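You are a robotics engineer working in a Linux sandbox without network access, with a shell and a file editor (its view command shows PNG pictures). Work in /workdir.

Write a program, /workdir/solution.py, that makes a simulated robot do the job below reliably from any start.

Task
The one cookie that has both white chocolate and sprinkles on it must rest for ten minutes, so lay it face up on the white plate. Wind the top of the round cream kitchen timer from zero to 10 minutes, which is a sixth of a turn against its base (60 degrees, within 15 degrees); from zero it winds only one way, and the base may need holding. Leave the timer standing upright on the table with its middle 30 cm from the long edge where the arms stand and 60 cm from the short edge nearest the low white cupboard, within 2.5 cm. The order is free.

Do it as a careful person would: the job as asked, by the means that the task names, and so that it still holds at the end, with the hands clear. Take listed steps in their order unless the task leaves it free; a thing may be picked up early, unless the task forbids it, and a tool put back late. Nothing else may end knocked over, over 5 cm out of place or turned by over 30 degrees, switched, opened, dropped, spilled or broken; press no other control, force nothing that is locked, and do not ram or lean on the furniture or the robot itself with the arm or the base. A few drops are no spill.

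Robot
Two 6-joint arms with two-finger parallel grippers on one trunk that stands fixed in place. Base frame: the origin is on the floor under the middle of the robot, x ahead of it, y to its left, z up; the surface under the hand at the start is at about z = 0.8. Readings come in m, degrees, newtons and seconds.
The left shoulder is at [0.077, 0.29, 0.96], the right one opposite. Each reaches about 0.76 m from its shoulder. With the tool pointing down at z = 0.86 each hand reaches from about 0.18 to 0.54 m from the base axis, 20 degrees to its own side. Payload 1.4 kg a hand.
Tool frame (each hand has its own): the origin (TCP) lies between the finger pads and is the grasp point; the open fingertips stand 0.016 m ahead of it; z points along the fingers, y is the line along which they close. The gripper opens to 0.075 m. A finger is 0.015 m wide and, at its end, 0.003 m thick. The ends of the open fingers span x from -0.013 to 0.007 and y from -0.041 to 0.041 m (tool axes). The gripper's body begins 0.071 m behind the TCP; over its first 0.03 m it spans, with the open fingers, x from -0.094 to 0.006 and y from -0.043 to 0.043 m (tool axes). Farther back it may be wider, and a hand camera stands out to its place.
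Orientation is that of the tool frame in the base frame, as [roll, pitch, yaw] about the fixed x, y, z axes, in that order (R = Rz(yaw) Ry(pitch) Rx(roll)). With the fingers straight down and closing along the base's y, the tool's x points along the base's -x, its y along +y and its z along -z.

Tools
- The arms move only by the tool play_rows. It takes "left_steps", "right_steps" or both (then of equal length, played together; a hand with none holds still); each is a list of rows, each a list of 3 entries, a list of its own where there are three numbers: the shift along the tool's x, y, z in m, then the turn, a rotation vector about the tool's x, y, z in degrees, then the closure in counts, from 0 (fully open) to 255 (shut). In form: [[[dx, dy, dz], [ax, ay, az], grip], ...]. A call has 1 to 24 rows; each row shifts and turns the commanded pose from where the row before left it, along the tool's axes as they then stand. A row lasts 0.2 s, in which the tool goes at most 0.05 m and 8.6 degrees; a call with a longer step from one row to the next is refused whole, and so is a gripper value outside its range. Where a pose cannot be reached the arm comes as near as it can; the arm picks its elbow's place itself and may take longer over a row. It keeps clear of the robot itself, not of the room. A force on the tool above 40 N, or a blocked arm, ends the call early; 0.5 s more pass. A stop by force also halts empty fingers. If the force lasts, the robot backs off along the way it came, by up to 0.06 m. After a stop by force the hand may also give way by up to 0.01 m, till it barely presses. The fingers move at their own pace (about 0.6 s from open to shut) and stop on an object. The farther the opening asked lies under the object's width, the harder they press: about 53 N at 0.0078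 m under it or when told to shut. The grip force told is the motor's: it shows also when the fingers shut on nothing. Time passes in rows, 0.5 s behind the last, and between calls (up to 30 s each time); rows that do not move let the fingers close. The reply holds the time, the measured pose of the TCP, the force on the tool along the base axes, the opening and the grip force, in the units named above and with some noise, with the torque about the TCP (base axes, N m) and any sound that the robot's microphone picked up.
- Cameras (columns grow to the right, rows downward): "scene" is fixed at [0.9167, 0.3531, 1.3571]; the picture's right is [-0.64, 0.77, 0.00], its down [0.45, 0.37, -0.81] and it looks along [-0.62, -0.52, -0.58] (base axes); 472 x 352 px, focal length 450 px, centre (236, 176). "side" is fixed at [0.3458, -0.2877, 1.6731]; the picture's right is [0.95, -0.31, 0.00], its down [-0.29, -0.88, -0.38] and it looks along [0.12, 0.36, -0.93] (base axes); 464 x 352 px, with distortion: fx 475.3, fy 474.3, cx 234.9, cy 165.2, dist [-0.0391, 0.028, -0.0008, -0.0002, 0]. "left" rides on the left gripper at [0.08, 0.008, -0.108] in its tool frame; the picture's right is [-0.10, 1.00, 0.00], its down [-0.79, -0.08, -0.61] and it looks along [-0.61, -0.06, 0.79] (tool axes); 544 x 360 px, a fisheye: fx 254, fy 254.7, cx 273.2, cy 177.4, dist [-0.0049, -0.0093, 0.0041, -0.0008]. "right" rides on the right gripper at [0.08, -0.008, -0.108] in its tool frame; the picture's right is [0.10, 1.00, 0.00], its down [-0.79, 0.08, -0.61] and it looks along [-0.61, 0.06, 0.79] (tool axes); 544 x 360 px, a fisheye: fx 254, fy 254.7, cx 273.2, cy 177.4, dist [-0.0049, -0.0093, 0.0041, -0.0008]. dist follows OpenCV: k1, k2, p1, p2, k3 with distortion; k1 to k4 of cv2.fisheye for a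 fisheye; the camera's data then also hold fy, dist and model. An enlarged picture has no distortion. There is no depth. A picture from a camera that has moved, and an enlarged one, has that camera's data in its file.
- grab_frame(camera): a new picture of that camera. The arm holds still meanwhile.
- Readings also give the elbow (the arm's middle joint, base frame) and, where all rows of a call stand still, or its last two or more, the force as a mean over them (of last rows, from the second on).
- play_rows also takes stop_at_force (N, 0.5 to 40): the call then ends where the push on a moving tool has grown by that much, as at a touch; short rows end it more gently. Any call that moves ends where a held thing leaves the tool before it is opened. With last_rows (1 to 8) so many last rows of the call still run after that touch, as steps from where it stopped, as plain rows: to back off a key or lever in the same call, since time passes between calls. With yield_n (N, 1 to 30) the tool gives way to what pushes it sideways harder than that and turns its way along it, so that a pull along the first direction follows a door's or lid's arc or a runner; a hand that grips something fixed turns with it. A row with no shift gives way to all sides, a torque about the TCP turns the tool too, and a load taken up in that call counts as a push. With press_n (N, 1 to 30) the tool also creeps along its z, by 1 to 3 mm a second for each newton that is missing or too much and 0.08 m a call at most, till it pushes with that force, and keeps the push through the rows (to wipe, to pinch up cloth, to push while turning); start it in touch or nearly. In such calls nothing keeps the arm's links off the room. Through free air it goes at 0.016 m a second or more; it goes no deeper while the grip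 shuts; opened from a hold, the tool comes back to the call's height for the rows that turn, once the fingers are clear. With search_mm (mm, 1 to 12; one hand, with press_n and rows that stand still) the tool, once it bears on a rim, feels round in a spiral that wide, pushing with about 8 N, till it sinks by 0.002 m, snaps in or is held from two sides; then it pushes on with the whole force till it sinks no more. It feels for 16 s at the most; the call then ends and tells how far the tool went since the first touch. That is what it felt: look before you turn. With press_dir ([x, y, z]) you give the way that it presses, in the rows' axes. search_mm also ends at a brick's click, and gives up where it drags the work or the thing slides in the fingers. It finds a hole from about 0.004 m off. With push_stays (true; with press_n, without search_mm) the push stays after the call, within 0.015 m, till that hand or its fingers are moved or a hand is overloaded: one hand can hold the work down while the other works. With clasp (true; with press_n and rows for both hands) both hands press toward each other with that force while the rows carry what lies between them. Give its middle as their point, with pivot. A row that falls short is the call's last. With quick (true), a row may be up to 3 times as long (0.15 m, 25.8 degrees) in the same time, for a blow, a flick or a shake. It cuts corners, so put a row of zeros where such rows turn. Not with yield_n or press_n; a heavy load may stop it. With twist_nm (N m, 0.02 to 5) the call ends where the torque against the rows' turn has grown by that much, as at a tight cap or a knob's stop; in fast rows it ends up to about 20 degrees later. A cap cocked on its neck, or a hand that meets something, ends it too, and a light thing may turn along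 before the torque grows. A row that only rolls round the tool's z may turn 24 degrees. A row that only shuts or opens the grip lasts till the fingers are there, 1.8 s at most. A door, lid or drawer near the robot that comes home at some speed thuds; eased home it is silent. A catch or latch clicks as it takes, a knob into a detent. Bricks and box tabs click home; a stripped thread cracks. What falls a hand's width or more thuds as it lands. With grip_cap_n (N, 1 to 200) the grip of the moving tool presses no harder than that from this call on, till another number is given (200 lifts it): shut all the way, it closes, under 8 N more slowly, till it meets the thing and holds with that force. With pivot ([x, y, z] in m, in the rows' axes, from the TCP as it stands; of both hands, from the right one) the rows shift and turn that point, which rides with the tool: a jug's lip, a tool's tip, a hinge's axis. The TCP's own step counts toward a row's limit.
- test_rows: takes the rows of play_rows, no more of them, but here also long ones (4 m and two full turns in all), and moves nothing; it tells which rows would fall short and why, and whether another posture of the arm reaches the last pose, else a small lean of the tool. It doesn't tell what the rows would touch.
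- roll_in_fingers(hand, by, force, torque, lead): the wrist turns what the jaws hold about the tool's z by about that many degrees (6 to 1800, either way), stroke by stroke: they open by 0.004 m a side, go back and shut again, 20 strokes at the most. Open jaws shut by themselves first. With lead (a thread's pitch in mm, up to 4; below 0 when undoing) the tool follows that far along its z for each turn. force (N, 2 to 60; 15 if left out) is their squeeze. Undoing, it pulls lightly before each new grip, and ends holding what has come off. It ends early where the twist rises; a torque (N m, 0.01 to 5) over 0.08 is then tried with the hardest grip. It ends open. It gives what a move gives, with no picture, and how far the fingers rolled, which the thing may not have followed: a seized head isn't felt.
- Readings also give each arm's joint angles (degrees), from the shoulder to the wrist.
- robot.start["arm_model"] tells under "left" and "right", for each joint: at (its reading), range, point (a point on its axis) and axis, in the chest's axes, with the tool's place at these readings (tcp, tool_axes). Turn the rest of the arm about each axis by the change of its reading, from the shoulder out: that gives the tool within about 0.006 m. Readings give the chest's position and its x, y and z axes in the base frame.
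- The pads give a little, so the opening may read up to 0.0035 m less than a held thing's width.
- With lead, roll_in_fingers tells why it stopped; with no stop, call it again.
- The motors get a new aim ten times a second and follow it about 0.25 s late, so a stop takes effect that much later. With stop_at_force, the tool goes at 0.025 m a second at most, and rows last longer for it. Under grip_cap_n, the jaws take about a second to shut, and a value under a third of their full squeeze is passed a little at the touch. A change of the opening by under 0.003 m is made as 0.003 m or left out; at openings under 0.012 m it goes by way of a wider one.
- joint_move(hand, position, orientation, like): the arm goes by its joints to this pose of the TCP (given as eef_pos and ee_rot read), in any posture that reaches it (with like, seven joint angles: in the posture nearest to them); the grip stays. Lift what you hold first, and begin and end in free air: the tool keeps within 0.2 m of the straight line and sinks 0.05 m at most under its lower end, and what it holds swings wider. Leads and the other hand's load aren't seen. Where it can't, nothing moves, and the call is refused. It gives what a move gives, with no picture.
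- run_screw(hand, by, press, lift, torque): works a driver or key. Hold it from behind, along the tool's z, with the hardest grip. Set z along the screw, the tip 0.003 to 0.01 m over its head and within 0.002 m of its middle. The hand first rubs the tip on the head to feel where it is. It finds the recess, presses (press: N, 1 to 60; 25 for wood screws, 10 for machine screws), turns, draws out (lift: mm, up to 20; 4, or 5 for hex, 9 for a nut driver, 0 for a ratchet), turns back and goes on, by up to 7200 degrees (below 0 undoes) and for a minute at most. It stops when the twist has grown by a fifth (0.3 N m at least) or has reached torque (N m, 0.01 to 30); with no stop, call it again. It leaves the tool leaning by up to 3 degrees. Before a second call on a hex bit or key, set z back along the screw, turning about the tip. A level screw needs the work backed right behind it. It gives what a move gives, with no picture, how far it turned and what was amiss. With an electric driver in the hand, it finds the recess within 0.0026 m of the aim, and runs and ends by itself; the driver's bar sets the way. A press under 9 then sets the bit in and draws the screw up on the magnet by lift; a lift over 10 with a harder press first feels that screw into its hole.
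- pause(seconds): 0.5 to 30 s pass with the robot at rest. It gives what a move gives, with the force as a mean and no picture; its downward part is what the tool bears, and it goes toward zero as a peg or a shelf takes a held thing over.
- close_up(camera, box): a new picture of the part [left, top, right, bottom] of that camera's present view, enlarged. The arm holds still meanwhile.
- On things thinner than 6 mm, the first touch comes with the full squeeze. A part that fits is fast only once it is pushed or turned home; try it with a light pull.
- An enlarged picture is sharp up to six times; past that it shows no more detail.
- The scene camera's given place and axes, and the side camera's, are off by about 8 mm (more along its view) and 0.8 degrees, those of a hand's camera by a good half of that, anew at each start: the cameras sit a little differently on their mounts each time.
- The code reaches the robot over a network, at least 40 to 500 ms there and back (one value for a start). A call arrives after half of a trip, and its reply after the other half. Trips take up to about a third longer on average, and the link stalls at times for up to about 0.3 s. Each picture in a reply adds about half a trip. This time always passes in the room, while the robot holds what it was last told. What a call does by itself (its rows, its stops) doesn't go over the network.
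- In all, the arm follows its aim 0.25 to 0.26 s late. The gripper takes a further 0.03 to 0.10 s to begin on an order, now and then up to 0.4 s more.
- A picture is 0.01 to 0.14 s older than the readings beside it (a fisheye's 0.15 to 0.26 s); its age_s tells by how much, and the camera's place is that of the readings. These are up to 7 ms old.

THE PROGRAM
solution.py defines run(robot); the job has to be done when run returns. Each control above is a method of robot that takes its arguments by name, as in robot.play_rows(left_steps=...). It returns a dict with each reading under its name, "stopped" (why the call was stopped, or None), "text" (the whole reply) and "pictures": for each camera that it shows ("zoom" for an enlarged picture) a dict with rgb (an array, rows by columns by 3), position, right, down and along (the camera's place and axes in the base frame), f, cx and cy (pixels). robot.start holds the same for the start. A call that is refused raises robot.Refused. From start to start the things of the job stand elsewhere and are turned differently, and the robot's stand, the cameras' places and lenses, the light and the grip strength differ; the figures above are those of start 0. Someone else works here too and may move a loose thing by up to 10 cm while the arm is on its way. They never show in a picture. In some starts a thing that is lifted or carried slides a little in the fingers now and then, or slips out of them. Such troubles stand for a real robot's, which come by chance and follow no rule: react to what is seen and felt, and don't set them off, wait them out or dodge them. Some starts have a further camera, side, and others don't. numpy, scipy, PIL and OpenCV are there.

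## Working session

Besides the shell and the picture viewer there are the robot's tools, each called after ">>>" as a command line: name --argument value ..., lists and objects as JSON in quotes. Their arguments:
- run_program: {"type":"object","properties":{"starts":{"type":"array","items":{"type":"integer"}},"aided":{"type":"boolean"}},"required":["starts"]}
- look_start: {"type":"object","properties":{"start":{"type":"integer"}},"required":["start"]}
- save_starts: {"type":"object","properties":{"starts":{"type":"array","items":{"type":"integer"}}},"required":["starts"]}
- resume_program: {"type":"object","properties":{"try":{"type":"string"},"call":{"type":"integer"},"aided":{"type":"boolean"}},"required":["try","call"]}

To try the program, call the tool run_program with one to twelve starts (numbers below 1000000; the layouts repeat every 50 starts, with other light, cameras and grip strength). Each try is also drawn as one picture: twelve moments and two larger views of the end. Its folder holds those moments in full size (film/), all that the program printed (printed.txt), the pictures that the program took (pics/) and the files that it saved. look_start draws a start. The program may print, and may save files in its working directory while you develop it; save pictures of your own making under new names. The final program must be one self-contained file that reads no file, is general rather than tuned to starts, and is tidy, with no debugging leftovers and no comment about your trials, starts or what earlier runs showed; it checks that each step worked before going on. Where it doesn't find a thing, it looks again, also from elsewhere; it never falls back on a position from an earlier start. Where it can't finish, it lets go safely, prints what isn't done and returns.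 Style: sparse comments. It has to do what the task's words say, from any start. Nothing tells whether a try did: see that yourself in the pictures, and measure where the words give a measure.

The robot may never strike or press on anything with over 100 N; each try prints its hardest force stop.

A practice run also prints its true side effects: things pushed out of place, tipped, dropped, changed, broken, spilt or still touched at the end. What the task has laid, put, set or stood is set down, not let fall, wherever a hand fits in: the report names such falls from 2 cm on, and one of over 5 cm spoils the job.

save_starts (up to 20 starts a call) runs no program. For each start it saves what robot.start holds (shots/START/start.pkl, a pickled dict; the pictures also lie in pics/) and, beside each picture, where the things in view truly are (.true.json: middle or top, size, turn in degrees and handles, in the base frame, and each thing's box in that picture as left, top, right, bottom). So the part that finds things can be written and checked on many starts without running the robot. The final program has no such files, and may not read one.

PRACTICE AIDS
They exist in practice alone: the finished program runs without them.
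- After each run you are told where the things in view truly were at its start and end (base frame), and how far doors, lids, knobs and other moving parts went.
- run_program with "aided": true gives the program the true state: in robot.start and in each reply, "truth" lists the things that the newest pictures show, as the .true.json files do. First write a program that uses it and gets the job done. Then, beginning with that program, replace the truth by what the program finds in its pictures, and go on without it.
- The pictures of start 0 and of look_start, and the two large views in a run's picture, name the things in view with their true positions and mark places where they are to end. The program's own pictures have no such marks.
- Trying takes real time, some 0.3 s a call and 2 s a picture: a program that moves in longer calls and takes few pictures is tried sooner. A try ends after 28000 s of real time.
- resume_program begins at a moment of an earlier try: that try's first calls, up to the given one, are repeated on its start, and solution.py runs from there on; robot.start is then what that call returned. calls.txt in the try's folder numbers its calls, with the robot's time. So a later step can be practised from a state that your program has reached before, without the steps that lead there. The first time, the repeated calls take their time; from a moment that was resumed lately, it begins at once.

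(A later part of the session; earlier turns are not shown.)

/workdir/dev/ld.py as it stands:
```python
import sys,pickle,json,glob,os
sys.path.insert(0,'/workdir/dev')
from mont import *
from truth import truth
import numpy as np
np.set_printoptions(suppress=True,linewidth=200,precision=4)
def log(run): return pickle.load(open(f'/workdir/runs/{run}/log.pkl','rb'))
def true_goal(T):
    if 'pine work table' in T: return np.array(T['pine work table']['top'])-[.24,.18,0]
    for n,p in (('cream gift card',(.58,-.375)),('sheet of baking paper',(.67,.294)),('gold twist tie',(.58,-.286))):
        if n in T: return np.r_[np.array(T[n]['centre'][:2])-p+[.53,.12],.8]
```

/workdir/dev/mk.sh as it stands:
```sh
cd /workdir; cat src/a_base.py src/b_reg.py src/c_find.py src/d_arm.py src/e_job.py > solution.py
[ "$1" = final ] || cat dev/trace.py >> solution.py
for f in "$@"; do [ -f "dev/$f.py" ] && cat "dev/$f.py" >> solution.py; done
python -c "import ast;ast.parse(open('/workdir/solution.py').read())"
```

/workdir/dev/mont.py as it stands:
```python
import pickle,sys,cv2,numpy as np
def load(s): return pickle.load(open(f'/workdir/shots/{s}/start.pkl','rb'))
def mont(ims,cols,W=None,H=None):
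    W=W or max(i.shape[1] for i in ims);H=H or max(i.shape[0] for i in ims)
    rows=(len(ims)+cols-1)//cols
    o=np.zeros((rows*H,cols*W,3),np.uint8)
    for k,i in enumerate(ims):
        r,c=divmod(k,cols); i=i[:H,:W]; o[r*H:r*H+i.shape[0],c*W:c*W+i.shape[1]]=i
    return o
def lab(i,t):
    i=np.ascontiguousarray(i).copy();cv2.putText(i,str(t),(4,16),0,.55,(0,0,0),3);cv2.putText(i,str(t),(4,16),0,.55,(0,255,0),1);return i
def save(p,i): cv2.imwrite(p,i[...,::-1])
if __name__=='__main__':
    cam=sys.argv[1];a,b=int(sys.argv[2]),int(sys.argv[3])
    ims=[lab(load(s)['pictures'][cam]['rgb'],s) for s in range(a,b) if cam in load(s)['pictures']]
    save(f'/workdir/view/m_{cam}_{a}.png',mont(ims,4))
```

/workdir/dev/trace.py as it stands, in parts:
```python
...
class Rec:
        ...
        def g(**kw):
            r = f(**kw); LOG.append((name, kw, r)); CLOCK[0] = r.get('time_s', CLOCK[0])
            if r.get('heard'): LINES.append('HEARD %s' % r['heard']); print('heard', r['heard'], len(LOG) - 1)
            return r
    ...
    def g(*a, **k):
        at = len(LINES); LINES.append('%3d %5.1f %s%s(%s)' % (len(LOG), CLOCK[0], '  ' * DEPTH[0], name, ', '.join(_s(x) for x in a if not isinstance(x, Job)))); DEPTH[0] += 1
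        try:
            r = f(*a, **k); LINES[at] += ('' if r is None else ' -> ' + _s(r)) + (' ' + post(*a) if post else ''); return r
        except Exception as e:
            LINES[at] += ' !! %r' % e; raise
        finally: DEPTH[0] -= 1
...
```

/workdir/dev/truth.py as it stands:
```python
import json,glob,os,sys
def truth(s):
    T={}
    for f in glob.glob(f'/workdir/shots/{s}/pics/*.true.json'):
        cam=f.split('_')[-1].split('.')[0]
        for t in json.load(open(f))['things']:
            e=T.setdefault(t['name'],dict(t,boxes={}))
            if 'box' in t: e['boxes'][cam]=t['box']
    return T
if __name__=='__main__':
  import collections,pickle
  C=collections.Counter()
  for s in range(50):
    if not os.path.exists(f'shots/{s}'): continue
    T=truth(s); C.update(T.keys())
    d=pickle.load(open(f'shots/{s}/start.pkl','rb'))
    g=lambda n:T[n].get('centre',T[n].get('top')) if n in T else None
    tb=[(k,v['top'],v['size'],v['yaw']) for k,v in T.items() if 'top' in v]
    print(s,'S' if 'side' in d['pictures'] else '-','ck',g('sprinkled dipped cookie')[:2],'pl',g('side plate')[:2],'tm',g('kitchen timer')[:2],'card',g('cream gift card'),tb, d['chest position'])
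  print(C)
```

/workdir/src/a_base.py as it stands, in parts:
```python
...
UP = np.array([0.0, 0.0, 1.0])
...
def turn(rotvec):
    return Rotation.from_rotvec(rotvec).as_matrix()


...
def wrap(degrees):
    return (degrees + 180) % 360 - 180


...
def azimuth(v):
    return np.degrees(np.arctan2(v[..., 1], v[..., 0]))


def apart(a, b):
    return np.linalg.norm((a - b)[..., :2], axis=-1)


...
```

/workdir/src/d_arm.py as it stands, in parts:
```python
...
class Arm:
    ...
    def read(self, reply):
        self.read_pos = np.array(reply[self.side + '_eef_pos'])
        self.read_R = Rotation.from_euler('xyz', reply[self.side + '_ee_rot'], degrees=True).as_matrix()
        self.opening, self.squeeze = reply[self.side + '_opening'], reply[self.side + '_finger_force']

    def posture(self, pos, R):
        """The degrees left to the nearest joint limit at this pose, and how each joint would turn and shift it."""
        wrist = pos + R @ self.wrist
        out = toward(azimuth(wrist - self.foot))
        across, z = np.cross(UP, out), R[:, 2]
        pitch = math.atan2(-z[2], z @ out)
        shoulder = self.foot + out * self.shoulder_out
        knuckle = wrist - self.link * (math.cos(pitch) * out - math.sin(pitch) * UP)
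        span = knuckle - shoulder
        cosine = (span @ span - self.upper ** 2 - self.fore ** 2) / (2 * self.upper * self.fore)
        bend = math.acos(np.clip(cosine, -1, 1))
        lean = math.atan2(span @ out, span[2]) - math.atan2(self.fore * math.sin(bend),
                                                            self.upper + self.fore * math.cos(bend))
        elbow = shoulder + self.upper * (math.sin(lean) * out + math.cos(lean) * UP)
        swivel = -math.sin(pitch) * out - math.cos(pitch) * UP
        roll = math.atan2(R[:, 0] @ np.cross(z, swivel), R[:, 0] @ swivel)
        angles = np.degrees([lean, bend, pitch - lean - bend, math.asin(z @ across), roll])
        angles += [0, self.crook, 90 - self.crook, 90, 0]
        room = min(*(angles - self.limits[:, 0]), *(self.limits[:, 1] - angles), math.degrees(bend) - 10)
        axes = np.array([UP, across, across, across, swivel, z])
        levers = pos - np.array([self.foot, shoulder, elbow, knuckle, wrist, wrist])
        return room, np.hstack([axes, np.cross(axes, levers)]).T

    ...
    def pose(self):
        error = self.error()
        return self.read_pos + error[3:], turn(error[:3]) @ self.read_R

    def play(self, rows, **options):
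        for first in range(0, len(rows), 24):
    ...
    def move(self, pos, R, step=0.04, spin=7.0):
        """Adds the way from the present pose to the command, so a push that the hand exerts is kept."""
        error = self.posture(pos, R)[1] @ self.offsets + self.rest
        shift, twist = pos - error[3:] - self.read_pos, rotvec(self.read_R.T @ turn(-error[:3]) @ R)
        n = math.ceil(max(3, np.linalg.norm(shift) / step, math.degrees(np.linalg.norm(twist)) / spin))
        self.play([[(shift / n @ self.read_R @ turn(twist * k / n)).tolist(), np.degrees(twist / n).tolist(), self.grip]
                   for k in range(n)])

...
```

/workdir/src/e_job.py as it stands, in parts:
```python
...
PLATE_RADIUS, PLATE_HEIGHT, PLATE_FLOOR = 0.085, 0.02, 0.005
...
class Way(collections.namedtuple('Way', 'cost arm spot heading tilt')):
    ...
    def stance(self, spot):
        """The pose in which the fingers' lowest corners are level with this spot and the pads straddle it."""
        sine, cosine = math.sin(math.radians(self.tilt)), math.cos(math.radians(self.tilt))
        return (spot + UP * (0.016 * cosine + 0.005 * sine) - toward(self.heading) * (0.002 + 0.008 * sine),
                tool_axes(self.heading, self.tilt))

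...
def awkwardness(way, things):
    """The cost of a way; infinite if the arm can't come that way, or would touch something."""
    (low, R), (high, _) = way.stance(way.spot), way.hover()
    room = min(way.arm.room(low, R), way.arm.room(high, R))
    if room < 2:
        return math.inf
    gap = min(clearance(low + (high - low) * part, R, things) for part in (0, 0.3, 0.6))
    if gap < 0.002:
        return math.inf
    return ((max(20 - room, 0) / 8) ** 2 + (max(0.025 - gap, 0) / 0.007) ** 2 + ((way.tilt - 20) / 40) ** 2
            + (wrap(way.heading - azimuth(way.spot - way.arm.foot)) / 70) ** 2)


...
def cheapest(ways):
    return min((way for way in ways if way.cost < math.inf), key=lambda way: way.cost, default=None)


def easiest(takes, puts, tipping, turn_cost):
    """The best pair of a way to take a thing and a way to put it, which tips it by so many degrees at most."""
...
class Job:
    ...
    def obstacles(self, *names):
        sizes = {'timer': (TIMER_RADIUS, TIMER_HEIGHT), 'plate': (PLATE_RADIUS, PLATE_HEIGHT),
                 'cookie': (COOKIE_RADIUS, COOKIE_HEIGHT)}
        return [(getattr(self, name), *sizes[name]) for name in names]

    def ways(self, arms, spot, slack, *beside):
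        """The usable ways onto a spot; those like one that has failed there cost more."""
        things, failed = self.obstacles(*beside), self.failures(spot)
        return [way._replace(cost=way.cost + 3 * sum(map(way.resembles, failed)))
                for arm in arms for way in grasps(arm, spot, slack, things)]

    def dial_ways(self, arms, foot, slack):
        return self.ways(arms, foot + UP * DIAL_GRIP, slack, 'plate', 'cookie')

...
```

```bash
cd /workdir && sed -n 213,272p runs/044_start14/trace.txt | grep -v "fit_timer\|      move\|park" | cut -c1-175 ; grep -h "look(left" runs/044_start14/trace.txt | sed 's/.*err//' | sed -n '8,24p'
```

```text
137 238.8 carry_timer(214)
137 238.8   take_timer(W(left c0.0 [602.3, 214.5, 843.0] h-9 t26)) -> W(left c0.0 [602.3, 214.5, 843.0] h-9 t26)
137 238.8     glide(left, [561.5, 220.9, 901.6], R(h-9.0 t26.0 r0.0))
144 257.9     meet_timer(left) -> ([601.5, 215.1, 800.6] V38)
144 257.9       look(left) -> V37 err [-0.1, -2.4, 8.1] rest [-2.4, 2.4, 1.1] n12
145 257.9       sight_timer(V37, [602.3, 214.5, 800.0]) -> ([601.5, 215.1, 800.6] V38)
146 257.9     settle(left, [562.2, 220.8, 871.2], R(h-9.0 t26.0 r0.0))
150 266.9     meet_timer(left) -> ([601.3, 215.3, 800.6] V40)
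150 266.9       look(left) -> V39 err [0.8, -2.7, 8.6] rest [0.7, 1.7, 1.7] n13
151 266.9       sight_timer(V39, [602.3, 214.5, 800.0]) -> ([601.3, 215.3, 800.6] V40)
152 266.9     settle(left, [596.8, 215.3, 859.6], R(h-9.0 t26.0 r0.0))
156 275.4     meet_timer(left) -> ([601.8, 215.2, 800.5] V42)
156 275.4       look(left) -> V41 err [-0.3, -3.9, 8.2] rest [-4.0, 1.0, -1.0] n14
157 275.4       sight_timer(V41, [602.3, 214.5, 800.0]) -> ([601.8, 215.2, 800.5] V42)
158 275.4     settle(left, [596.8, 215.3, 859.6], R(h-9.0 t26.0 r0.0))
162 283.9     fingers(left, 0) @ ([600.8, 215.3, 858.5] R(h-8.8 t25.7 r-0.1)) o60.5/41.2 f[6.2, -1.1, 1.5]
163 285.9   settle(left, [600.8, 215.3, 876.5], R(h-8.8 t25.7 r-0.1))
163 285.9     move(left, [600.8, 215.3, 876.5], R(h-8.8 t25.7 r-0.1)) @ ([600.2, 215.4, 868.0] R(h-8.8 t24.1 r-0.2)) o60.5/41.3 f[0.2, -0.1, -0.5]
164 287.1     move(left, [600.8, 215.3, 876.5], R(h-8.8 t25.7 r-0.1)) @ ([603.3, 215.3, 868.6] R(h-8.8 t24.5 r-0.2)) o60.5/41.0 f[-0.9, 0.3, -3.0]
165 288.4     move(left, [600.8, 215.3, 876.5], R(h-8.8 t25.7 r-0.1)) @ ([605.2, 214.5, 874.1] R(h-8.9 t25.5 r-0.1)) o60.5/41.3 f[-3.3, 0.5, -3.5]
166 289.7     move(left, [600.8, 215.3, 876.5], R(h-8.8 t25.7 r-0.1)) @ ([605.8, 213.5, 877.0] R(h-8.7 t25.8 r-0.2)) o60.5/40.9 f[-11.6, 1.8, -4.3]
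167 291.1   glide(left, [581.5, 218.2, 877.6], R(h-8.9 t26.0 r0.0))
167 291.1     move(left, [581.5, 218.2, 877.6], R(h-8.9 t26.0 r0.0), 0.015, 6) @ ([587.3, 218.3, 877.3] R(h-8.6 t26.0 r-0.2)) o60.5/41.2 f[-5.4, 1.1, -3.9]
168 292.4   look(left) -> V43 err [-5.9, -4.1, 3.2] rest [-8.5, 0.6, -4.9] n15
169 292.4   sight_timer(V43, [586.9, 217.4, 818.0]) -> ([581.2, 217.8, 802.3] V44)
170 292.4   touch_down(left, [587.6, 218.3, 871.2], R(h-8.9 t26.0 r0.0))
170 292.4     move(left, [587.6, 218.3, 868.5], R(h-8.9 t26.0 r0.0)) @ ([591.3, 217.9, 881.5] R(h-8.6 t26.8 r-0.0)) o60.2/41.0 f[-8.8, 0.2, -3.6]
171 296.9     move(left, [587.6, 218.3, 876.5], R(h-8.9 t26.0 r0.0)) @ ([595.0, 217.2, 878.5] R(h-8.9 t26.5 r0.2)) o60.2/40.8 f[-2.1, -0.2, -2.0]
172 298.2     move(left, [587.6, 218.3, 873.5], R(h-8.9 t26.0 r0.0)) @ ([592.5, 217.8, 872.1] R(h-9.0 t25.9 r0.1)) o60.2/41.3 f[-4.2, 0.8, -1.0]
173 299.6     move(left, [587.6, 218.3, 867.1], R(h-8.9 t26.0 r0.0)) @ ([592.9, 217.7, 872.1] R(h-9.0 t26.1 r0.1)) o60.2/40.8 f[-0.4, -0.2, 0.0]
174 300.9     move(left, [592.9, 217.7, 867.1], R(h-9.0 t26.1 r0.1)) @ ([594.5, 217.5, 866.7] R(h-9.0 t25.9 r0.2)) o60.2/41.4 f[-5.3, 0.2, -1.9]
175 302.2     move(left, [587.6, 218.3, 861.7], R(h-8.9 t26.0 r0.0)) @ ([597.5, 216.7, 865.1] R(h-8.8 t26.8 r0.1)) o60.2/41.1 f[2.5, -0.2, 0.2]
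176 303.4     move(left, [597.5, 216.7, 860.1], R(h-8.8 t26.8 r0.1)) @ ([601.4, 216.3, 864.4] R(h-8.8 t26.9 r0.0)) o60.2/41.3 f[-9.2, 1.0, -0.1]
177 304.7     move(left, [601.4, 216.3, 872.0], R(h-8.8 t26.9 r0.0), 0.010) @ ([606.9, 215.4, 865.8] R(h-8.8 t26.6 r0.0)) o60.2/41.4 f[-8.4, 0.9, -2.5]
178 306.0   fingers(left, 0.075) @ ([609.2, 215.1, 867.8] R(h-8.8 t26.7 r0.0)) o74.9/0.0 f[-2.6, 0.4, -0.8]
179 307.1   move(left, [595.9, 217.2, 905.0], R(h-8.8 t26.7 r0.0), 0.015) @ ([602.4, 216.1, 897.2] R(h-8.8 t26.2 r0.0)) o74.9/0.1 f[1.2, -0.2, -2.2]
 [-0.6, -3.7, 7.3] rest [-5.0, 1.7, -0.7] n9
 [-0.5, -6.2, 8.3] rest [-3.1, -1.1, 0.7] n10
 [-3.2, -4.1, 7.2] rest [-10.0, 1.7, -2.6] n11
 [-4.6, -4.3, 9.1] rest [-9.4, 1.2, -2.9] n11
 [-0.1, -2.4, 8.1] rest [-2.4, 2.4, 1.1] n12
 [0.8, -2.7, 8.6] rest [0.7, 1.7, 1.7] n13
 [-0.3, -3.9, 8.2] rest [-4.0, 1.0, -1.0] n14
 [-5.9, -4.1, 3.2] rest [-8.5, 0.6, -4.9] n15
 [-1.7, -2.3, 7.7] rest [-3.5, 2.2, 0.4] n16
 [0.6, -4.5, 8.5] rest [1.0, -0.3, 1.4] n17
 [-2.2, -3.6, 7.8] rest [-6.7, 1.3, -1.7] n18
 [-1.6, -1.9, 10.6] rest [-2.0, 2.3, 0.7] n19
 [-0.6, -3.1, 11.0] rest [-0.0, 1.0, 0.6] n20
 [-3.8, -4.4, 10.1] rest [-7.9, 0.5, -2.6] n21
 [-13.9, -4.6, 9.4] rest [-8.3, -1.0, -2.9] n21
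 [-0.5, -2.2, 8.4] rest [-2.7, 2.1, 0.7] n22
 [0.8, -2.5, 8.6] rest [1.1, 1.4, 1.2] n23
```

```bash
cd /workdir && cat src/b_reg.py
```

```text
# The arms and cameras are read some degrees wrong, so pictures are tied together by the table's grain.

SHEET = grid(0.10, 0.92, -0.60, 0.60, CELL, TABLE_Z)


def grain(view):
    """The table top's fine pattern as seen from straight above, and a weight for each cell."""
    shade, seen = view.sample(SHEET, np.log(view.rgb[..., 1:].astype(np.float32).mean(-1) + 8))
    coarse = view.blurriness(SHEET)
    mask = (seen & (coarse < 0.006)).astype(np.float32)

    def smooth(image, sigma):
        return blur(image * mask, sigma) / (blur(mask, sigma) + 1e-4)

    fine = smooth(shade, 0.9) - smooth(shade, 4)
    fine /= np.sqrt(smooth(fine ** 2, 5)) + 0.003
    return fine * mask, mask / (1 + (coarse / CELL) ** 2).astype(np.float32)


def match_patches(a, b, reach, stride=20):
    """Places that look alike in two grains: the points in a, those in b, and how firmly each pair holds."""
    half = np.array([14, 24])
    shared = np.ones(SHEET.shape[:2], bool)
    for _, weight in (a, b):
        shared &= cv2.blur((weight > 0).astype(np.float32), (49, 29)) > 0.8
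    found = []
    for i, j in itertools.product(*(range(h + reach, n - h - reach, stride) for h, n in zip(half, shared.shape))):
        if not shared[i, j]:
            continue
        (i0, j0), (i1, j1) = (i, j) - half, (i, j) + half + 1
        score = cv2.matchTemplate(b[0][i0 - reach:i1 + reach, j0 - reach:j1 + reach], a[0][i0:i1, j0:j1],
                                  cv2.TM_CCOEFF_NORMED)
        u, v = np.unravel_index(score.argmax(), score.shape)
        if score[u, v] < 0.45 or min(u, v) == 0 or max(u, v) == 2 * reach:
            continue
        w = score[u - 1:u + 2, v - 1:v + 2].astype(float)
        cross = (w[0, 2] + w[2, 0] - w[2, 2] - w[0, 0]) / 4
        curve = np.array([[2 * w[1, 1] - w[0, 1] - w[2, 1], cross], [cross, 2 * w[1, 1] - w[1, 0] - w[1, 2]]])
        if np.linalg.det(curve) > 1e-6:
            step = np.clip(np.linalg.solve(curve, [w[2, 1] - w[0, 1], w[1, 2] - w[1, 0]]) / 2, -1, 1)
            shift = np.r_[step + (u - reach, v - reach), 0] * CELL
            firmness = np.linalg.cholesky(curve / (1.05 - w[1, 1])).T * 3 / CELL
            found.append((SHEET[i, j], SHEET[i, j] + shift, firmness))
    return [np.array(column) for column in zip(*found)]


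def rays_to(view, points):
    return (points - view.pos) @ view.R


def misfit(a, b, firmness):
    return np.einsum('nij,nj->ni', firmness, (a - b)[:, :2])


def tolerant(errors, scale):
    """Residuals whose squares sum to a Cauchy loss, so that false matches count for little."""
    size = (errors ** 2).sum(1) / scale ** 2 + 1e-12
    return (errors * np.sqrt(np.log1p(size) / size)[:, None]).ravel()


def register(view, pattern, error, reaches, spread):
    """The error of a view's pose that lays its grain on the pattern, and how many patches then agree."""
    agree = 0
    for reach in reaches:
        now = view.moved(error)
        found = match_patches(grain(now), pattern, reach)
        if not found:
            break
        rays = rays_to(now, found[0])

        def errors(e):
            return misfit(view.moved(e).land(rays), *found[1:])

        for scale in (reach, reach / 3, 1):
            error = least_squares(lambda e: np.r_[tolerant(errors(e), scale), e / spread], error,
                                  x_scale=spread, ftol=1e-4).x
        agree = int((np.linalg.norm(errors(error), axis=1) < 2).sum())
    return error, agree


def spread_of(degrees, metres):
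    return np.repeat([math.radians(degrees), metres], 3)


def adjust(views, errors, prior):
    """Refines the errors of all views at once, by the patches that any two of them share."""
    for reach in (12, 5):
        now = [v.moved(e) for v, e in zip(views, errors)]
        grains = [grain(v) for v in now]
        ties = []
        for i, j in itertools.combinations(range(len(views)), 2):
            found = match_patches(grains[i], grains[j], reach, 26)
            if found:
                ties.append((i, rays_to(now[i], found[0]), j, rays_to(now[j], found[1]), found[2]))
        height = sum(v.pos[2] - TABLE_Z for v in now)

        def residuals(x, scale):
            x = x.reshape(-1, 6)
            posed = [v.moved(e) for v, e in zip(views, x)]
            gaps = np.concatenate([misfit(posed[i].land(a), posed[j].land(b), w) for i, a, j, b, w in ties])
            return np.r_[tolerant(gaps * height / sum(v.pos[2] - TABLE_Z for v in posed), scale), prior(x)]

        for scale in (reach / 3, 1) if ties else ():
            errors = least_squares(residuals, np.ravel(errors), args=(scale,), x_scale=0.01, ftol=1e-4).x.reshape(-1, 6)
    return errors


def mosaic(views):
    grains = [grain(v) for v in views]
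    weight = sum(w for _, w in grains)
    return sum(g * w for g, w in grains) / (weight + 1e-6), weight
```

```bash
cd /workdir && cat > dev/raw.py <<'EOF'
import sys; sys.path.insert(0,'/workdir/dev')
from ld import *
from scipy.spatial.transform import Rotation
L=log(sys.argv[1]); side=sys.argv[4] if len(sys.argv)>4 else 'left'
for k in range(int(sys.argv[2]),int(sys.argv[3])):
    n,kw,r=L[k]
    if n!='play_rows': print(k,n); continue
    rows=kw.get(side+'_steps')
    if not rows: continue
    prev=[x[2] for x in L[:k] if side+'_ee_rot' in x[2]][-1]; R=Rotation.from_euler('xyz',prev[side+'_ee_rot'],degrees=True).as_matrix()
    d=R@np.sum([x[0] for x in rows],0)*1000
    print(k,'%.1f'%r['time_s'],'cmd',d.round(1),np.sum([x[1] for x in rows],0).round(1),'pos',(np.array(r[side+'_eef_pos'])*1000).round(1),r[side+'_joint angles'],r[side+'_wrist_force'],r[side+'_opening'],r['stopped'] or '')
EOF
python dev/raw.py 044_start14 160 179; echo; python dev/raw.py 044_start14 208 228 | cut -c1-170
```

```text
160 282.7 cmd [-0.9  0.7 -0.4] [ 0.   0.2 -0. ] pos [600.5 219.  852.1] [8.8, 59.1, 0.0, 45.6, 53.7, 90.8, 0.1] [-0.8, -0.8, -0.7] 0.0749 
161 283.9 cmd [-0.5  0.4 -0.4] [ 0.   0.2 -0. ] pos [599.7 219.6 850.6] [8.7, 59.8, 0.0, 44.4, 54.8, 90.8, 0.1] [1.3, 0.1, 1.0] 0.0749 
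162 285.9 cmd [0. 0. 0.] [0 0 0] pos [599.3 220.1 850.4] [8.6, 59.5, 0.0, 45.2, 54.3, 90.7, 0.1] [6.2, -1.1, 1.5] 0.0605 
163 287.1 cmd [ 2.9 -0.4 18.1] [-0.  -0.  -0.1] pos [596.7 220.5 860. ] [8.6, 61.4, 0.0, 38.9, 60.1, 90.6, 0.1] [0.2, -0.1, -0.5] 0.0605 
164 288.4 cmd [ 5.6 -0.8  8.4] [-0.1 -1.6 -0.1] pos [599.5 220.4 860.3] [8.6, 62.0, 0.0, 37.8, 60.3, 90.6, 0.1] [-0.9, 0.3, -3.0] 0.0605 
165 289.7 cmd [ 2.7 -0.7  8.2] [-0.2 -1.2 -0.1] pos [601.7 219.6 865.6] [8.6, 61.3, 0.0, 38.1, 59.7, 90.7, 0.1] [-3.3, 0.5, -3.5] 0.0605 
166 291.1 cmd [0.5 0.1 2.9] [-0.2 -0.2 -0.1] pos [602.3 218.6 868.5] [8.7, 60.9, 0.0, 38.2, 59.6, 90.7, 0.3] [-11.6, 1.8, -4.3] 0.0605 
167 292.4 cmd [-16.    3.4   2.7] [-0.1 -0.2  0.2] pos [587.7 222.8 870.3] [8.5, 54.4, 0.0, 50.2, 54.1, 90.7, 0.2] [-5.4, 1.1, -3.9] 0.0605 
168 grab_frame
169 close_up
170 296.9 cmd [ 9.7 -1.  -5.1] [-0.1 -0.9  0.2] pos [596.5 222.1 877.6] [8.5, 55.0, 0.0, 47.8, 54.1, 90.9, 0.2] [-8.8, 0.2, -3.6] 0.0602 
171 298.2 cmd [ 0.6 -0.2 -4.2] [0.1 0.8 0.2] pos [599.4 221.6 874.3] [8.6, 56.4, 0.0, 45.7, 55.0, 90.9, -0.1] [-2.1, -0.2, -2.0] 0.0602 
172 299.6 cmd [-2.2  0.2 -3.9] [ 0.1  0.5 -0.2] pos [597.2 222.1 868.1] [8.5, 56.7, 0.0, 46.6, 54.5, 90.9, -0.1] [-4.2, 0.8, -1.0] 0.0602 
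173 300.9 cmd [ 0.3 -0.3 -4.2] [ 0.  -0.1 -0.2] pos [597.7 222.  868. ] [8.5, 56.5, 0.0, 47.0, 54.1, 90.9, -0.1] [-0.4, -0.2, 0.0] 0.0602 
174 302.2 cmd [ 4.3 -0.7 -4.6] [-0. -0. -0.] pos [599.1 221.8 862.5] [8.5, 57.6, 0.0, 46.2, 54.0, 90.9, -0.1] [-5.3, 0.2, -1.9] 0.0602 
175 303.4 cmd [-1.4 -0.  -4.1] [ 0.1 -0.1 -0.2] pos [602.4 221.  860.6] [8.5, 57.2, 0.0, 47.5, 52.2, 90.9, 0.0] [2.5, -0.2, 0.2] 0.0602 
176 304.7 cmd [ 4.3 -0.7 -4.7] [-0. -0. -0.] pos [605.7 220.7 859.6] [8.5, 58.4, 0.0, 45.5, 52.9, 90.9, 0.1] [-9.2, 1.0, -0.1] 0.0602 
177 306.0 cmd [ 3.8 -0.6  8.2] [-0. -0. -0.] pos [609.6 220.1 860.6] [8.5, 60.9, 0.0, 40.5, 55.7, 90.8, 0.1] [-8.4, 0.9, -2.5] 0.0602 
178 307.1 cmd [0. 0. 0.] [0 0 0] pos [611.4 219.9 862.4] [8.5, 61.5, 0.0, 38.9, 56.6, 90.8, 0.0] [-2.6, 0.4, -0.8] 0.0749 

208 355.8 cmd [ 0.3  0.5 -1.4] [-0.  -0.  -0.1] pos [608.2 217.5 852.8] [8.7, 63.5, 0.0, 36.9, 58.3, 90.6, -0.3] [-1.9, 0.7, 0.6] 0.0749 
209 357.7 cmd [0. 0. 0.] [0 0 0] pos [608.3 217.3 852.3] [8.7, 62.9, 0.0, 38.1, 57.4, 90.6, 0.0] [-1.2, 0.4, 2.2] 0.0608 
210 359.1 cmd [ 4.1 -0.6 18.4] [-0. -0. -0.] pos [603.4 218.3 853.6] [8.8, 69.3, 0.0, 24.9, 67.5, 90.6, 0.0] [-5.9, 1.2, -2.7] 0.0608 
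211 360.4 cmd [ 9.3 -1.7 16.9] [ 0.  -3.2 -0.2] pos [614.1 217.3 872.7] [8.7, 67.0, 0.0, 25.7, 65.3, 90.6, 0.0] [-0.1, 0.5, -1.3] 0.0608 
212 361.8 cmd [-1.7 -0.6 -2. ] [ 0.1  0.6 -0. ] pos [612.2 217.1 866. ] [8.7, 68.1, 0.0, 24.9, 65.8, 90.6, 0.0] [2.8, -1.3, -0.3] 0.0608 
213 363.1 cmd [ 0.2 -0.4  4.7] [ 0.1 -0.3 -0. ] pos [615.9 216.2 878.6] [8.7, 66.9, 0.0, 24.7, 65.5, 90.5, 0.0] [9.4, -1.1, -1.3] 0.0608 
214 364.5 cmd [-24.7   7.6  -6.7] [4.3 1.5 8.8] pos [611.3 218.1 888.2] [8.5, 59.1, 0.0, 38.0, 58.2, 89.3, -3.0] [-6.8, -0.4, -0.2] 0.0608 stopped in row 3 (left hand): t
215 365.9 cmd [ 5.4 -0.8 -4.3] [-0. -0. -0.] pos [600.3 218.5 862.6] [8.6, 62.4, 0.0, 36.6, 60.9, 89.3, -2.9] [-15.6, 1.7, -1.6] 0.0608 
216 367.2 cmd [17.7 -1.4 -5.8] [-0.3 -4.6 -0.1] pos [621.8 217.1 856.7] [8.4, 62.0, 0.0, 39.8, 53.0, 89.3, -2.9] [-4.0, -0.1, -0.8] 0.0608 
217 368.5 cmd [-3.5 -0.1 -3.9] [0.  0.6 0.1] pos [620.1 216.9 854.8] [8.5, 61.2, 0.0, 41.7, 51.9, 89.3, -2.9] [-2.7, 0.6, -0.6] 0.0608 
218 369.8 cmd [-1.7  0.1 -4.1] [-0.   0.5 -0. ] pos [619.8 216.7 852.3] [8.5, 62.2, 0.0, 40.1, 53.1, 89.4, -2.9] [-1.1, 0.4, 0.1] 0.0608 
219 371.1 cmd [-1.3  0.3 -4.1] [ 0.1 -0.1 -0. ] pos [618.2 217.4 852.5] [8.4, 60.6, 0.0, 43.4, 50.9, 89.3, -2.9] [10.6, -1.5, 3.9] 0.0608 
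220 372.4 cmd [ 5.2 -0.8 -4.7] [-0. -0. -0.] pos [622.5 216.5 852.3] [8.5, 62.5, 0.0, 39.8, 52.6, 89.3, -2.9] [-4.3, 0.3, 2.8] 0.0608 
221 373.7 cmd [ 5.4 -0.8 -4.7] [-0. -0. -0.] pos [628.9 214.7 852.8] [8.5, 65.4, 0.0, 34.2, 55.0, 89.4, -2.9] [-4.3, -0.1, 4.0] 0.0608 
222 375.1 cmd [ 5.8 -0.8 -4.7] [-0. -0. -0.] pos [631.8 214.8 837.3] [8.5, 70.4, 0.0, 27.4, 57.9, 89.4, -2.9] [-0.5, -0.1, 2.9] 0.0608 
223 376.3 cmd [-12.9   2.1  -2.9] [-0.1 -0.5  0. ] pos [661.4 210.6 882.7] [8.5, 58.8, 0.0, 43.9, 40.1, 89.4, -2.9] [-4.5, 0.4, 5.1] 0.0608 
224 378.2 cmd [ 1.7 -0.2 52.4] [-0. -0. -0.] pos [629.4 214.7 866.2] [8.6, 72.9, 0.0, 15.8, 66.8, 89.6, -2.8] [-0.6, -0.3, -1.3] 0.0608 
225 379.1 cmd [0. 0. 0.] [0 0 0] pos [633.8 214.5 871. ] [8.5, 72.6, 0.0, 15.6, 65.9, 89.5, -2.7] [2.2, -0.7, -0.7] 0.0749 
226 380.5 cmd [-4.4  1.4 24.6] [-0. -0. -0.] pos [631.3 216.2 896.6] [8.4, 69.3, 0.0, 16.6, 66.9, 89.5, -2.7] [-4.5, 0.0, 0.4] 0.0749 
227 383.6 cmd [-397.8  207.2   -3.3] [ -0.5  31.5 -11.7] pos [221.8 383.6 999.5] [-21.7, -5.6, 0.0, 106.8, 84.6, 90.8, -21.0] [-3.2, -2.4, -4.2] 0.0749 
```

```bash
cd /workdir && python - <<'EOF'
p='src/d_arm.py'; s=open(p).read()
def rep(a,b):
    global s
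    assert s.count(a)==1,(a,s.count(a)); s=s.replace(a,b)
rep("""        error = self.posture(pos, R)[1] @ self.offsets + self.rest
        shift, twist""","""        error = self.error()
        for _ in range(4):
            error = self.posture(pos - error[3:], turn(-error[:3]) @ R)[1] @ self.offsets + self.rest
        shift, twist""")
rep("""        room = min(*(angles - self.limits[:, 0]), *(self.limits[:, 1] - angles), math.degrees(bend) - 10)
""","""        spare = self.upper + self.fore - np.linalg.norm(span)
        room = min(*(angles - self.limits[:, 0]), *(self.limits[:, 1] - angles), spare / 0.0025)
""")
rep('''"""The degrees left to the nearest joint limit at this pose, and how each joint would turn and shift it."""''',
    '''"""The room to the nearest limit (degrees, or 2.5 mm of reach), and how each joint would move this pose."""''')
open(p,'w').write(s)
p='src/e_job.py'; s=open(p).read()
rep("""    return ((max(20 - room, 0) / 8) ** 2 + (max(0.025 - gap, 0) / 0.007) ** 2 + ((way.tilt - 20) / 40) ** 2
            + (wrap(way.heading - azimuth(way.spot - way.arm.foot)) / 70) ** 2)""",
"""    return ((max(20 - room, 0) / 8) ** 2 + (4 / room) ** 2 + (max(0.025 - gap, 0) / 0.007) ** 2
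            + ((way.tilt - 20) / 40) ** 2 + (wrap(way.heading - azimuth(way.spot - way.arm.foot)) / 70) ** 2)""")
open(p,'w').write(s)
EOF
cat > dev/t_pl.py <<'EOF'
exec(open('dev/vw.py').read())
L=log('043_start14')
class Rb: start=L[0][2]
j=Job(Rb)
def S(w): return '%s c%.1f h%.0f t%.0f sh%.0f rm%.0f'%(w.arm.side[0],w.cost,w.heading,w.tilt,apart(w.spot,ref)*1000,w.arm.room(*w.stance(w.spot))) if w else None
for s in map(int,sys.argv[1:]):
    T=truth(s); g=true_goal(T); P=lambda n: np.r_[T[n]['centre'][:2],0.8]
    j.timer,j.plate,j.cookie,j.goal=P('kitchen timer'),P('side plate'),P('sprinkled dipped cookie'),g
    puts=j.dial_ways(j.arms,g,0); a,b=easiest(j.dial_ways(j.arms,j.timer,0.016),puts,0,lambda by:(by/150)**2)
    ref=j.timer; o=S(a); ref=g; o+=' > '+S(b)
    j.timer=g
    c,d=easiest(j.ways(j.arms,j.cookie,0,'timer','plate'),j.ways(j.arms,j.plate+UP*PLATE_FLOOR,0.02,'timer'),24,lambda by:(by/100)**2)
    ref=j.cookie; o+=' | '+S(c); ref=j.plate; o+=' > '+S(d)
    j.cookie=j.plate; things=j.obstacles('plate','cookie')
    w=cheapest(w._replace(cost=w.cost+awkwardness(w._replace(heading=w.heading-63),things)) for w in j.dial_ways([j.left],g,0)); ref=g
    print(s,g[:2],o,'|',S(w),'%.0f'%j.left.room(*w._replace(heading=w.heading-63).stance(w.spot)),flush=True)
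EOF
(python dev/t_pl.py 14 5 12 26 & python dev/t_pl.py 3 24 19 27; wait); grep -c "carry_timer\|twist_dial" runs/044_start2[2356]/trace.txt; grep "carry_timer\|twist_dial\|read_dial\|find_timer" runs/044_start22/trace.txt runs/044_start23/trace.txt| cut -c5-110
```

```text
3 [0.48 0.17] l c0.0 h-28 t22 sh0 rm52 > l c0.0 h-17 t22 sh0 rm50 | r c0.1 h36 t34 sh0 rm48 > r c0.2 h30 t34 sh0 rm23 | l c0.4 h13 t22 sh0 rm47 47
14 [0.58 0.22] l c1.4 h-13 t58 sh0 rm15 > l c0.9 h-9 t58 sh0 rm59 | l c0.3 h-34 t42 sh0 rm49 > l c0.4 h-29 t42 sh0 rm18 | l c0.5 h21 t26 sh0 rm20 20
5 [0.58 0.17] l c1.5 h-26 t58 sh0 rm14 > l c0.9 h-14 t58 sh0 rm61 | r c0.4 h12 t46 sh0 rm50 > r c0.6 h14 t46 sh0 rm17 | l c0.6 h16 t30 sh0 rm23 22
24 [0.48 0.22] l c0.1 h-19 t22 sh0 rm19 > l c0.0 h-11 t22 sh0 rm55 | r c0.1 h36 t34 sh0 rm57 > r c0.2 h27 t34 sh0 rm23 | l c0.4 h19 t22 sh0 rm52 51
12 [0.58 0.12] l c0.2 h-30 t38 sh0 rm21 > l c0.2 h-19 t38 sh0 rm36 | r c0.5 h18 t46 sh0 rm40 > r c0.8 h10 t46 sh0 rm15 | l c0.7 h11 t34 sh0 rm23 22
19 [0.48 0.12] l c0.5 h-24 t46 sh0 rm23 > l c0.4 h-23 t46 sh0 rm53 | r c0.0 h28 t22 sh0 rm47 > r c0.0 h16 t22 sh0 rm30 | l c0.4 h7 t22 sh0 rm41 40
26 [0.58 0.12] l c0.3 h-30 t42 sh0 rm21 > l c0.3 h-19 t42 sh0 rm43 | r c0.4 h18 t46 sh0 rm46 > r c0.7 h12 t46 sh0 rm16 | l c0.7 h11 t34 sh0 rm23 22
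27 [0.58 0.12] l c0.5 h-30 t46 sh0 rm18 > l c0.4 h-19 t46 sh0 rm50 | r c0.4 h25 t46 sh0 rm29 > r c1.4 h13 t46 sh0 rm13 | l c0.7 h11 t34 sh0 rm23 22
runs/044_start22/trace.txt:7
runs/044_start23/trace.txt:4
runs/044_start25/trace.txt:6
runs/044_start26/trace.txt:6
/044_start22/trace.txt: 19  24.4   find_timer(V6) -> [636.3, 18.1, 800.0]
/044_start22/trace.txt: 21  24.4 carry_timer(119)
/044_start22/trace.txt: 61 127.5   find_timer(V16) -> [582.3, 166.0, 800.0]
/044_start22/trace.txt:117 216.9   find_timer(V22) -> [582.2, 165.9, 800.0]
/044_start22/trace.txt:119 216.9   read_dial() -> True zero 131 wound 0
/044_start22/trace.txt:129 239.3   twist_dial(63)
/044_start22/trace.txt:151 280.8   read_dial() -> True zero 65 wound 54
/044_start22/trace.txt:155 288.0   twist_dial(9)
/044_start22/trace.txt:172 318.9   read_dial() -> True zero 56 wound 45
/044_start22/trace.txt:176 325.9   twist_dial(18)
/044_start22/trace.txt:193 359.3   read_dial() -> True zero 37 wound 55
/044_start22/trace.txt:197 366.8   twist_dial(8)
/044_start22/trace.txt:217 403.2   find_timer(V56) -> [612.7, 144.9, 800.0]
/044_start22/trace.txt:219 403.2 carry_timer(89)
/044_start22/trace.txt:260 480.2   find_timer(V66) -> [580.5, 164.6, 800.0]
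/044_start22/trace.txt:262 480.2   read_dial() -> True zero 65 wound 41
/044_start22/trace.txt:272 502.7   twist_dial(22)
/044_start22/trace.txt:290 535.0   read_dial() -> True zero 42 wound 66
/044_start22/trace.txt:296 545.3   find_timer(V78) -> [581.8, 164.2, 800.0]
/044_start23/trace.txt: 19  20.2   find_timer(V6) -> [495.4, 106.7, 800.0]
/044_start23/trace.txt: 21  20.2 carry_timer(194)
/044_start23/trace.txt: 57 103.2   find_timer(V16) -> [533.8, 169.0, 800.0]
/044_start23/trace.txt:120 185.7   find_timer(V22) -> [533.7, 168.9, 800.0]
/044_start23/trace.txt:122 185.7   read_dial() -> True zero 203 wound 1
/044_start23/trace.txt:131 203.3   twist_dial(62)
/044_start23/trace.txt:149 233.2   read_dial() -> True zero 138 wound 52
/044_start23/trace.txt:154 241.3   twist_dial(11)
/044_start23/trace.txt:170 266.8   read_dial() -> True zero 127 wound 70
/044_start23/trace.txt:176 275.4   find_timer(V42) -> [546.6, 164.1, 800.0]
/044_start23/trace.txt:179 280.4 carry_timer(198)
/044_start23/trace.txt:217 335.7   find_timer(V52) -> [534.9, 170.6, 800.0]
/044_start23/trace.txt:219 335.7   read_dial() -> True zero 134 wound 61
/044_start23/trace.txt:230 356.0   find_timer(V56) -> [535.0, 170.5, 800.0]
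```

```bash
cd /workdir && sed -n '/151 280.8   read_dial/,/176 325.9/p' runs/044_start22/trace.txt | grep -A9 "fingers(left, 0) " | cut -c1-170;  sed -n '/154 241.3/,/170 266.8/p' runs/044_start23/trace.txt | grep -A7 "fingers(left, 0) " | cut -c1-170; sh dev/mk.sh
```

```text
166 304.9       fingers(left, 0) @ ([578.5, 166.7, 861.1] R(h-14.5 t22.1 r-0.1)) o60.5/40.7 f[-3.1, 0.7, 0.8]
167 310.7     move(left, [578.5, 166.7, 816.1], R(h-14.5 t22.1 r-0.1), 0.010) @ ([579.0, 166.1, 857.5] R(h-14.5 t23.6 r-0.0)) o60.5/40.3 f[3.3, -0.5, 15.6]
168 312.5     move(left, [579.1, 166.8, 857.5], R(h-27.5 t23.6 r-0.0)) @ ([589.3, 161.5, 857.3] R(h-26.7 t26.5 r-0.1)) o60.5/40.3 f[-3.5, 0.5, 11.9]
169 314.2     move(left, [589.3, 161.5, 898.5], R(h-26.7 t26.5 r-0.1), 0.010) @ ([588.2, 160.4, 861.5] R(h-27.2 t24.4 r-0.2)) o60.5/40.5 f[-0.7, 0.7, 0.7]
170 316.0     fingers(left, 0.075) @ ([583.9, 163.2, 856.3] R(h-27.0 t22.9 r-0.2)) o75.0/0.1 f[-3.7, 0.5, 0.2]
171 317.3     move(left, [573.6, 168.6, 905.0], R(h-27.0 t22.9 r-0.2), 0.015) @ ([569.4, 169.1, 884.1] R(h-27.1 t20.4 r-0.7)) o75.0/0.0 f[-4.6, 2.0, -3.6]
172 318.9   read_dial() -> True zero 56 wound 45
172 318.9     glide(left, [553.2, 200.3, 901.4], R(h-50.0 t30.0 r0.0))
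172 318.9       move(left, [553.2, 200.3, 901.4], R(h-50.0 t30.0 r0.0), 0.015, 6) @ ([554.9, 201.4, 906.7] R(h-49.8 t29.7 r0.5)) o75.0/0.0 f[7.3, -1.4, 1.0]
173 320.9     meet_timer(left) -> ([596.3, 159.6, 801.9] V41)
164 254.3       fingers(left, 0) @ ([529.9, 169.8, 859.7] R(h-5.6 t17.8 r0.1)) o61.1/41.6 f[0.2, -0.6, 2.3]
165 259.7     move(left, [529.9, 169.8, 814.7], R(h-5.6 t17.8 r0.1), 0.010) @ ([535.4, 169.3, 857.3] R(h-5.8 t19.9 r0.0)) o61.1/41.9 f[0.6, -0.6, 15.9]
166 261.3     move(left, [535.4, 168.9, 857.3], R(h-20.6 t19.9 r0.0)) @ ([535.4, 169.2, 857.4] R(h-19.9 t20.3 r-0.0)) o61.1/41.8 f[0.1, -0.9, 15.7]
167 262.8     move(left, [535.4, 169.2, 900.1], R(h-19.9 t20.3 r-0.0), 0.010) @ ([536.5, 168.4, 860.0] R(h-20.1 t18.8 r-0.2)) o61.1/42.3 f[-8.2, 3.2, 0.6]
168 264.4     fingers(left, 0.075) @ ([535.4, 168.5, 857.4] R(h-20.3 t18.4 r-0.4)) o74.7/0.1 f[-4.2, 0.7, 0.8]
169 265.4     move(left, [526.6, 172.0, 905.0], R(h-20.3 t18.4 r-0.4), 0.015) @ ([523.6, 172.1, 891.0] R(h-20.4 t16.6 r-0.7)) o74.7/0.1 f[-8.5, 1.0, -3.7]
170 266.8   read_dial() -> True zero 127 wound 70
```

>>> run_program --starts '[14,22,27,28]'

```text
start 14: the program ran to its end; ended at 713 s after 452 calls; force stops 0; side effects: none; picture: runs/045_start14/film.png
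truly, at the start (base frame, m): sprinkled dipped cookie middle [0.421, 0.056, 0.804], turned 59.0 degrees; side plate middle [0.605, 0.003, 0.81], turned 86.0 degrees; dial middle [0.726, 0.143, 0.848], turned to 0.0 degrees (shut 0.0, open 355.0); kitchen timer middle [0.726, 0.143, 0.817], turned 8.0 degrees; pine work table top [0.82, 0.4, 0.8], turned -90.0 degrees; bent silver twist tie middle [0.477, -0.237, 0.801]; gold twist tie middle [0.63, -0.186, 0.801]; pink twist tie middle [0.63, -0.207, 0.801]; small glass bowl of sprinkles middle [0.663, 0.427, 0.815], turned -90.0 degrees; small steel spoon middle [0.706, 0.274, 0.805], turned -102.0 degrees
truly, at the end (base frame, m): sprinkled dipped cookie middle [0.607, 0.009, 0.81], turned 31.0 degrees; side plate middle [0.605, 0.003, 0.81], turned 86.0 degrees; dial middle [0.585, 0.22, 0.848], turned to 60.9 degrees (shut 0.0, open 355.0); kitchen timer middle [0.585, 0.22, 0.817], turned -54.0 degrees; pine work table top [0.82, 0.4, 0.8], turned -90.0 degrees; bent silver twist tie middle [0.477, -0.237, 0.801]
truly, parts that move: dial turns from 0 (shut) to 355 (open) degrees: 0 at the start, 0 to 80.2 on the way, 60.9 at the end
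Looking again: the right arm was stopped: stopped in row 4 (right hand): the held thing left the tool; the commanded pose is now the measured one.
Looking again: the cookie is no longer where it was.
Looking again: the cookie is no longer where it was.
Looking again: the cookie is no longer where it was.
Looking again: the cookie is no longer where it was.
Looking again: the cookie is no longer where it was.
Done.

start 22: the program ran to its end; ended at 388 s after 214 calls; force stops 0; side effects: none; picture: runs/045_start22/film.png
truly, at the start (base frame, m): sprinkled dipped cookie middle [0.476, -0.036, 0.804], turned 54.0 degrees; side plate middle [0.68, -0.14, 0.81], turned -90.0 degrees; dial middle [0.639, 0.018, 0.848], turned to 0.0 degrees (shut 0.0, open 355.0); kitchen timer middle [0.639, 0.018, 0.817], turned -151.0 degrees; pine work table top [0.82, 0.35, 0.8], turned -90.0 degrees; bent silver twist tie middle [0.477, -0.287, 0.801]; pen middle [0.65, -0.4, 0.805], turned -2.0 degrees; cream gift card middle [0.63, -0.325, 0.8], turned -4.0 degrees
truly, at the end (base frame, m): sprinkled dipped cookie middle [0.691, -0.128, 0.81], turned 46.0 degrees; side plate middle [0.68, -0.14, 0.81], turned -90.0 degrees; dial middle [0.577, 0.152, 0.848], turned to 57.5 degrees (shut 0.0, open 355.0); kitchen timer middle [0.577, 0.152, 0.817], turned -150.0 degrees; pine work table top [0.82, 0.35, 0.8], turned -90.0 degrees; bent silver twist tie middle [0.477, -0.287, 0.801]; cream gift card middle [0.63, -0.325, 0.8], turned -4.0 degrees
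truly, parts that move: dial turns from 0 (shut) to 355 (open) degrees: 0 at the start, 0 to 59.4 on the way, 57.5 at the end; peg jaw turns from 0 (shut) to 14 (open) degrees: -0 at the start, -0 to -0 on the way, -0 at the end
Looking again: the timer is no longer where it was.
Done.

start 27: the program ran to its end; ended at 575 s after 309 calls; force stops 0; side effects: none; picture: runs/045_start27/film.png
truly, at the start (base frame, m): sprinkled dipped cookie middle [0.397, -0.145, 0.804], turned 102.0 degrees; side plate middle [0.696, -0.158, 0.81], turned 1.0 degrees; dial middle [0.605, -0.019, 0.848], turned to 0.0 degrees (shut 0.0, open 355.0); kitchen timer middle [0.605, -0.019, 0.817], turned -81.0 degrees; pine work table top [0.82, 0.3, 0.8], turned -90.0 degrees; bent silver twist tie middle [0.477, -0.337, 0.801]; gold twist tie middle [0.63, -0.286, 0.801]; pink twist tie middle [0.63, -0.307, 0.801]
truly, at the end (base frame, m): sprinkled dipped cookie middle [0.705, -0.16, 0.81], turned 88.0 degrees; side plate middle [0.696, -0.158, 0.81], turned 1.0 degrees; dial middle [0.588, 0.106, 0.848], turned to 66.5 degrees (shut 0.0, open 355.0); kitchen timer middle [0.588, 0.106, 0.817], turned -67.0 degrees; pine work table top [0.82, 0.3, 0.8], turned -90.0 degrees; bent silver twist tie middle [0.477, -0.337, 0.801]
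truly, parts that move: dial turns from 0 (shut) to 355 (open) degrees: 0 at the start, 0 to 81.2 on the way, 66.5 at the end
Looking again: the left arm was stopped: stopped in row 4 (left hand): the held thing left the tool; the commanded pose is now the measured one.
Done.

start 28: the program ran to its end; ended at 326 s after 183 calls; force stops 0; side effects: none; picture: runs/045_start28/film.png
truly, at the start (base frame, m): sprinkled dipped cookie middle [0.403, 0.0, 0.804], turned -17.0 degrees; side plate middle [0.632, -0.102, 0.81], turned -79.0 degrees; dial middle [0.486, -0.016, 0.848], turned to 0.0 degrees (shut 0.0, open 355.0); kitchen timer middle [0.486, -0.016, 0.817], turned 174.0 degrees; pine work table top [0.77, 0.35, 0.8], turned -90.0 degrees; bent silver twist tie middle [0.427, -0.287, 0.801]; gold twist tie middle [0.58, -0.236, 0.801]; pink twist tie middle [0.58, -0.257, 0.801]; cream gift card middle [0.58, -0.325, 0.8], turned -4.0 degrees; small steel spoon middle [0.656, 0.224, 0.805], turned -102.0 degrees; small glass bowl of sprinkles middle [0.613, 0.377, 0.815], turned -90.0 degrees; pen middle [0.6, -0.4, 0.805], turned -2.0 degrees; near right dipped cookie middle [0.665, 0.31, 0.804], turned -90.0 degrees
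truly, at the end (base frame, m): sprinkled dipped cookie middle [0.638, -0.107, 0.81], turned -30.0 degrees; side plate middle [0.632, -0.102, 0.81], turned -80.0 degrees; dial middle [0.54, 0.17, 0.848], turned to 54.8 degrees (shut 0.0, open 355.0); kitchen timer middle [0.54, 0.17, 0.817], turned -167.0 degrees; pine work table top [0.77, 0.35, 0.8], turned -90.0 degrees; bent silver twist tie middle [0.427, -0.287, 0.801]; small glass bowl of sprinkles middle [0.613, 0.377, 0.815], turned -90.0 degrees; cream gift card middle [0.58, -0.325, 0.8], turned -4.0 degrees; pen middle [0.6, -0.4, 0.805], turned -2.0 degrees; pink twist tie middle [0.58, -0.257, 0.801]; stirring spoon middle [0.525, 0.68, 0.807], turned -82.0 degrees; gold twist tie middle [0.58, -0.236, 0.801]
truly, parts that move: dial turns from 0 (shut) to 355 (open) degrees: 0 at the start, 0 to 56.9 on the way, 54.8 at the end
Done.
```

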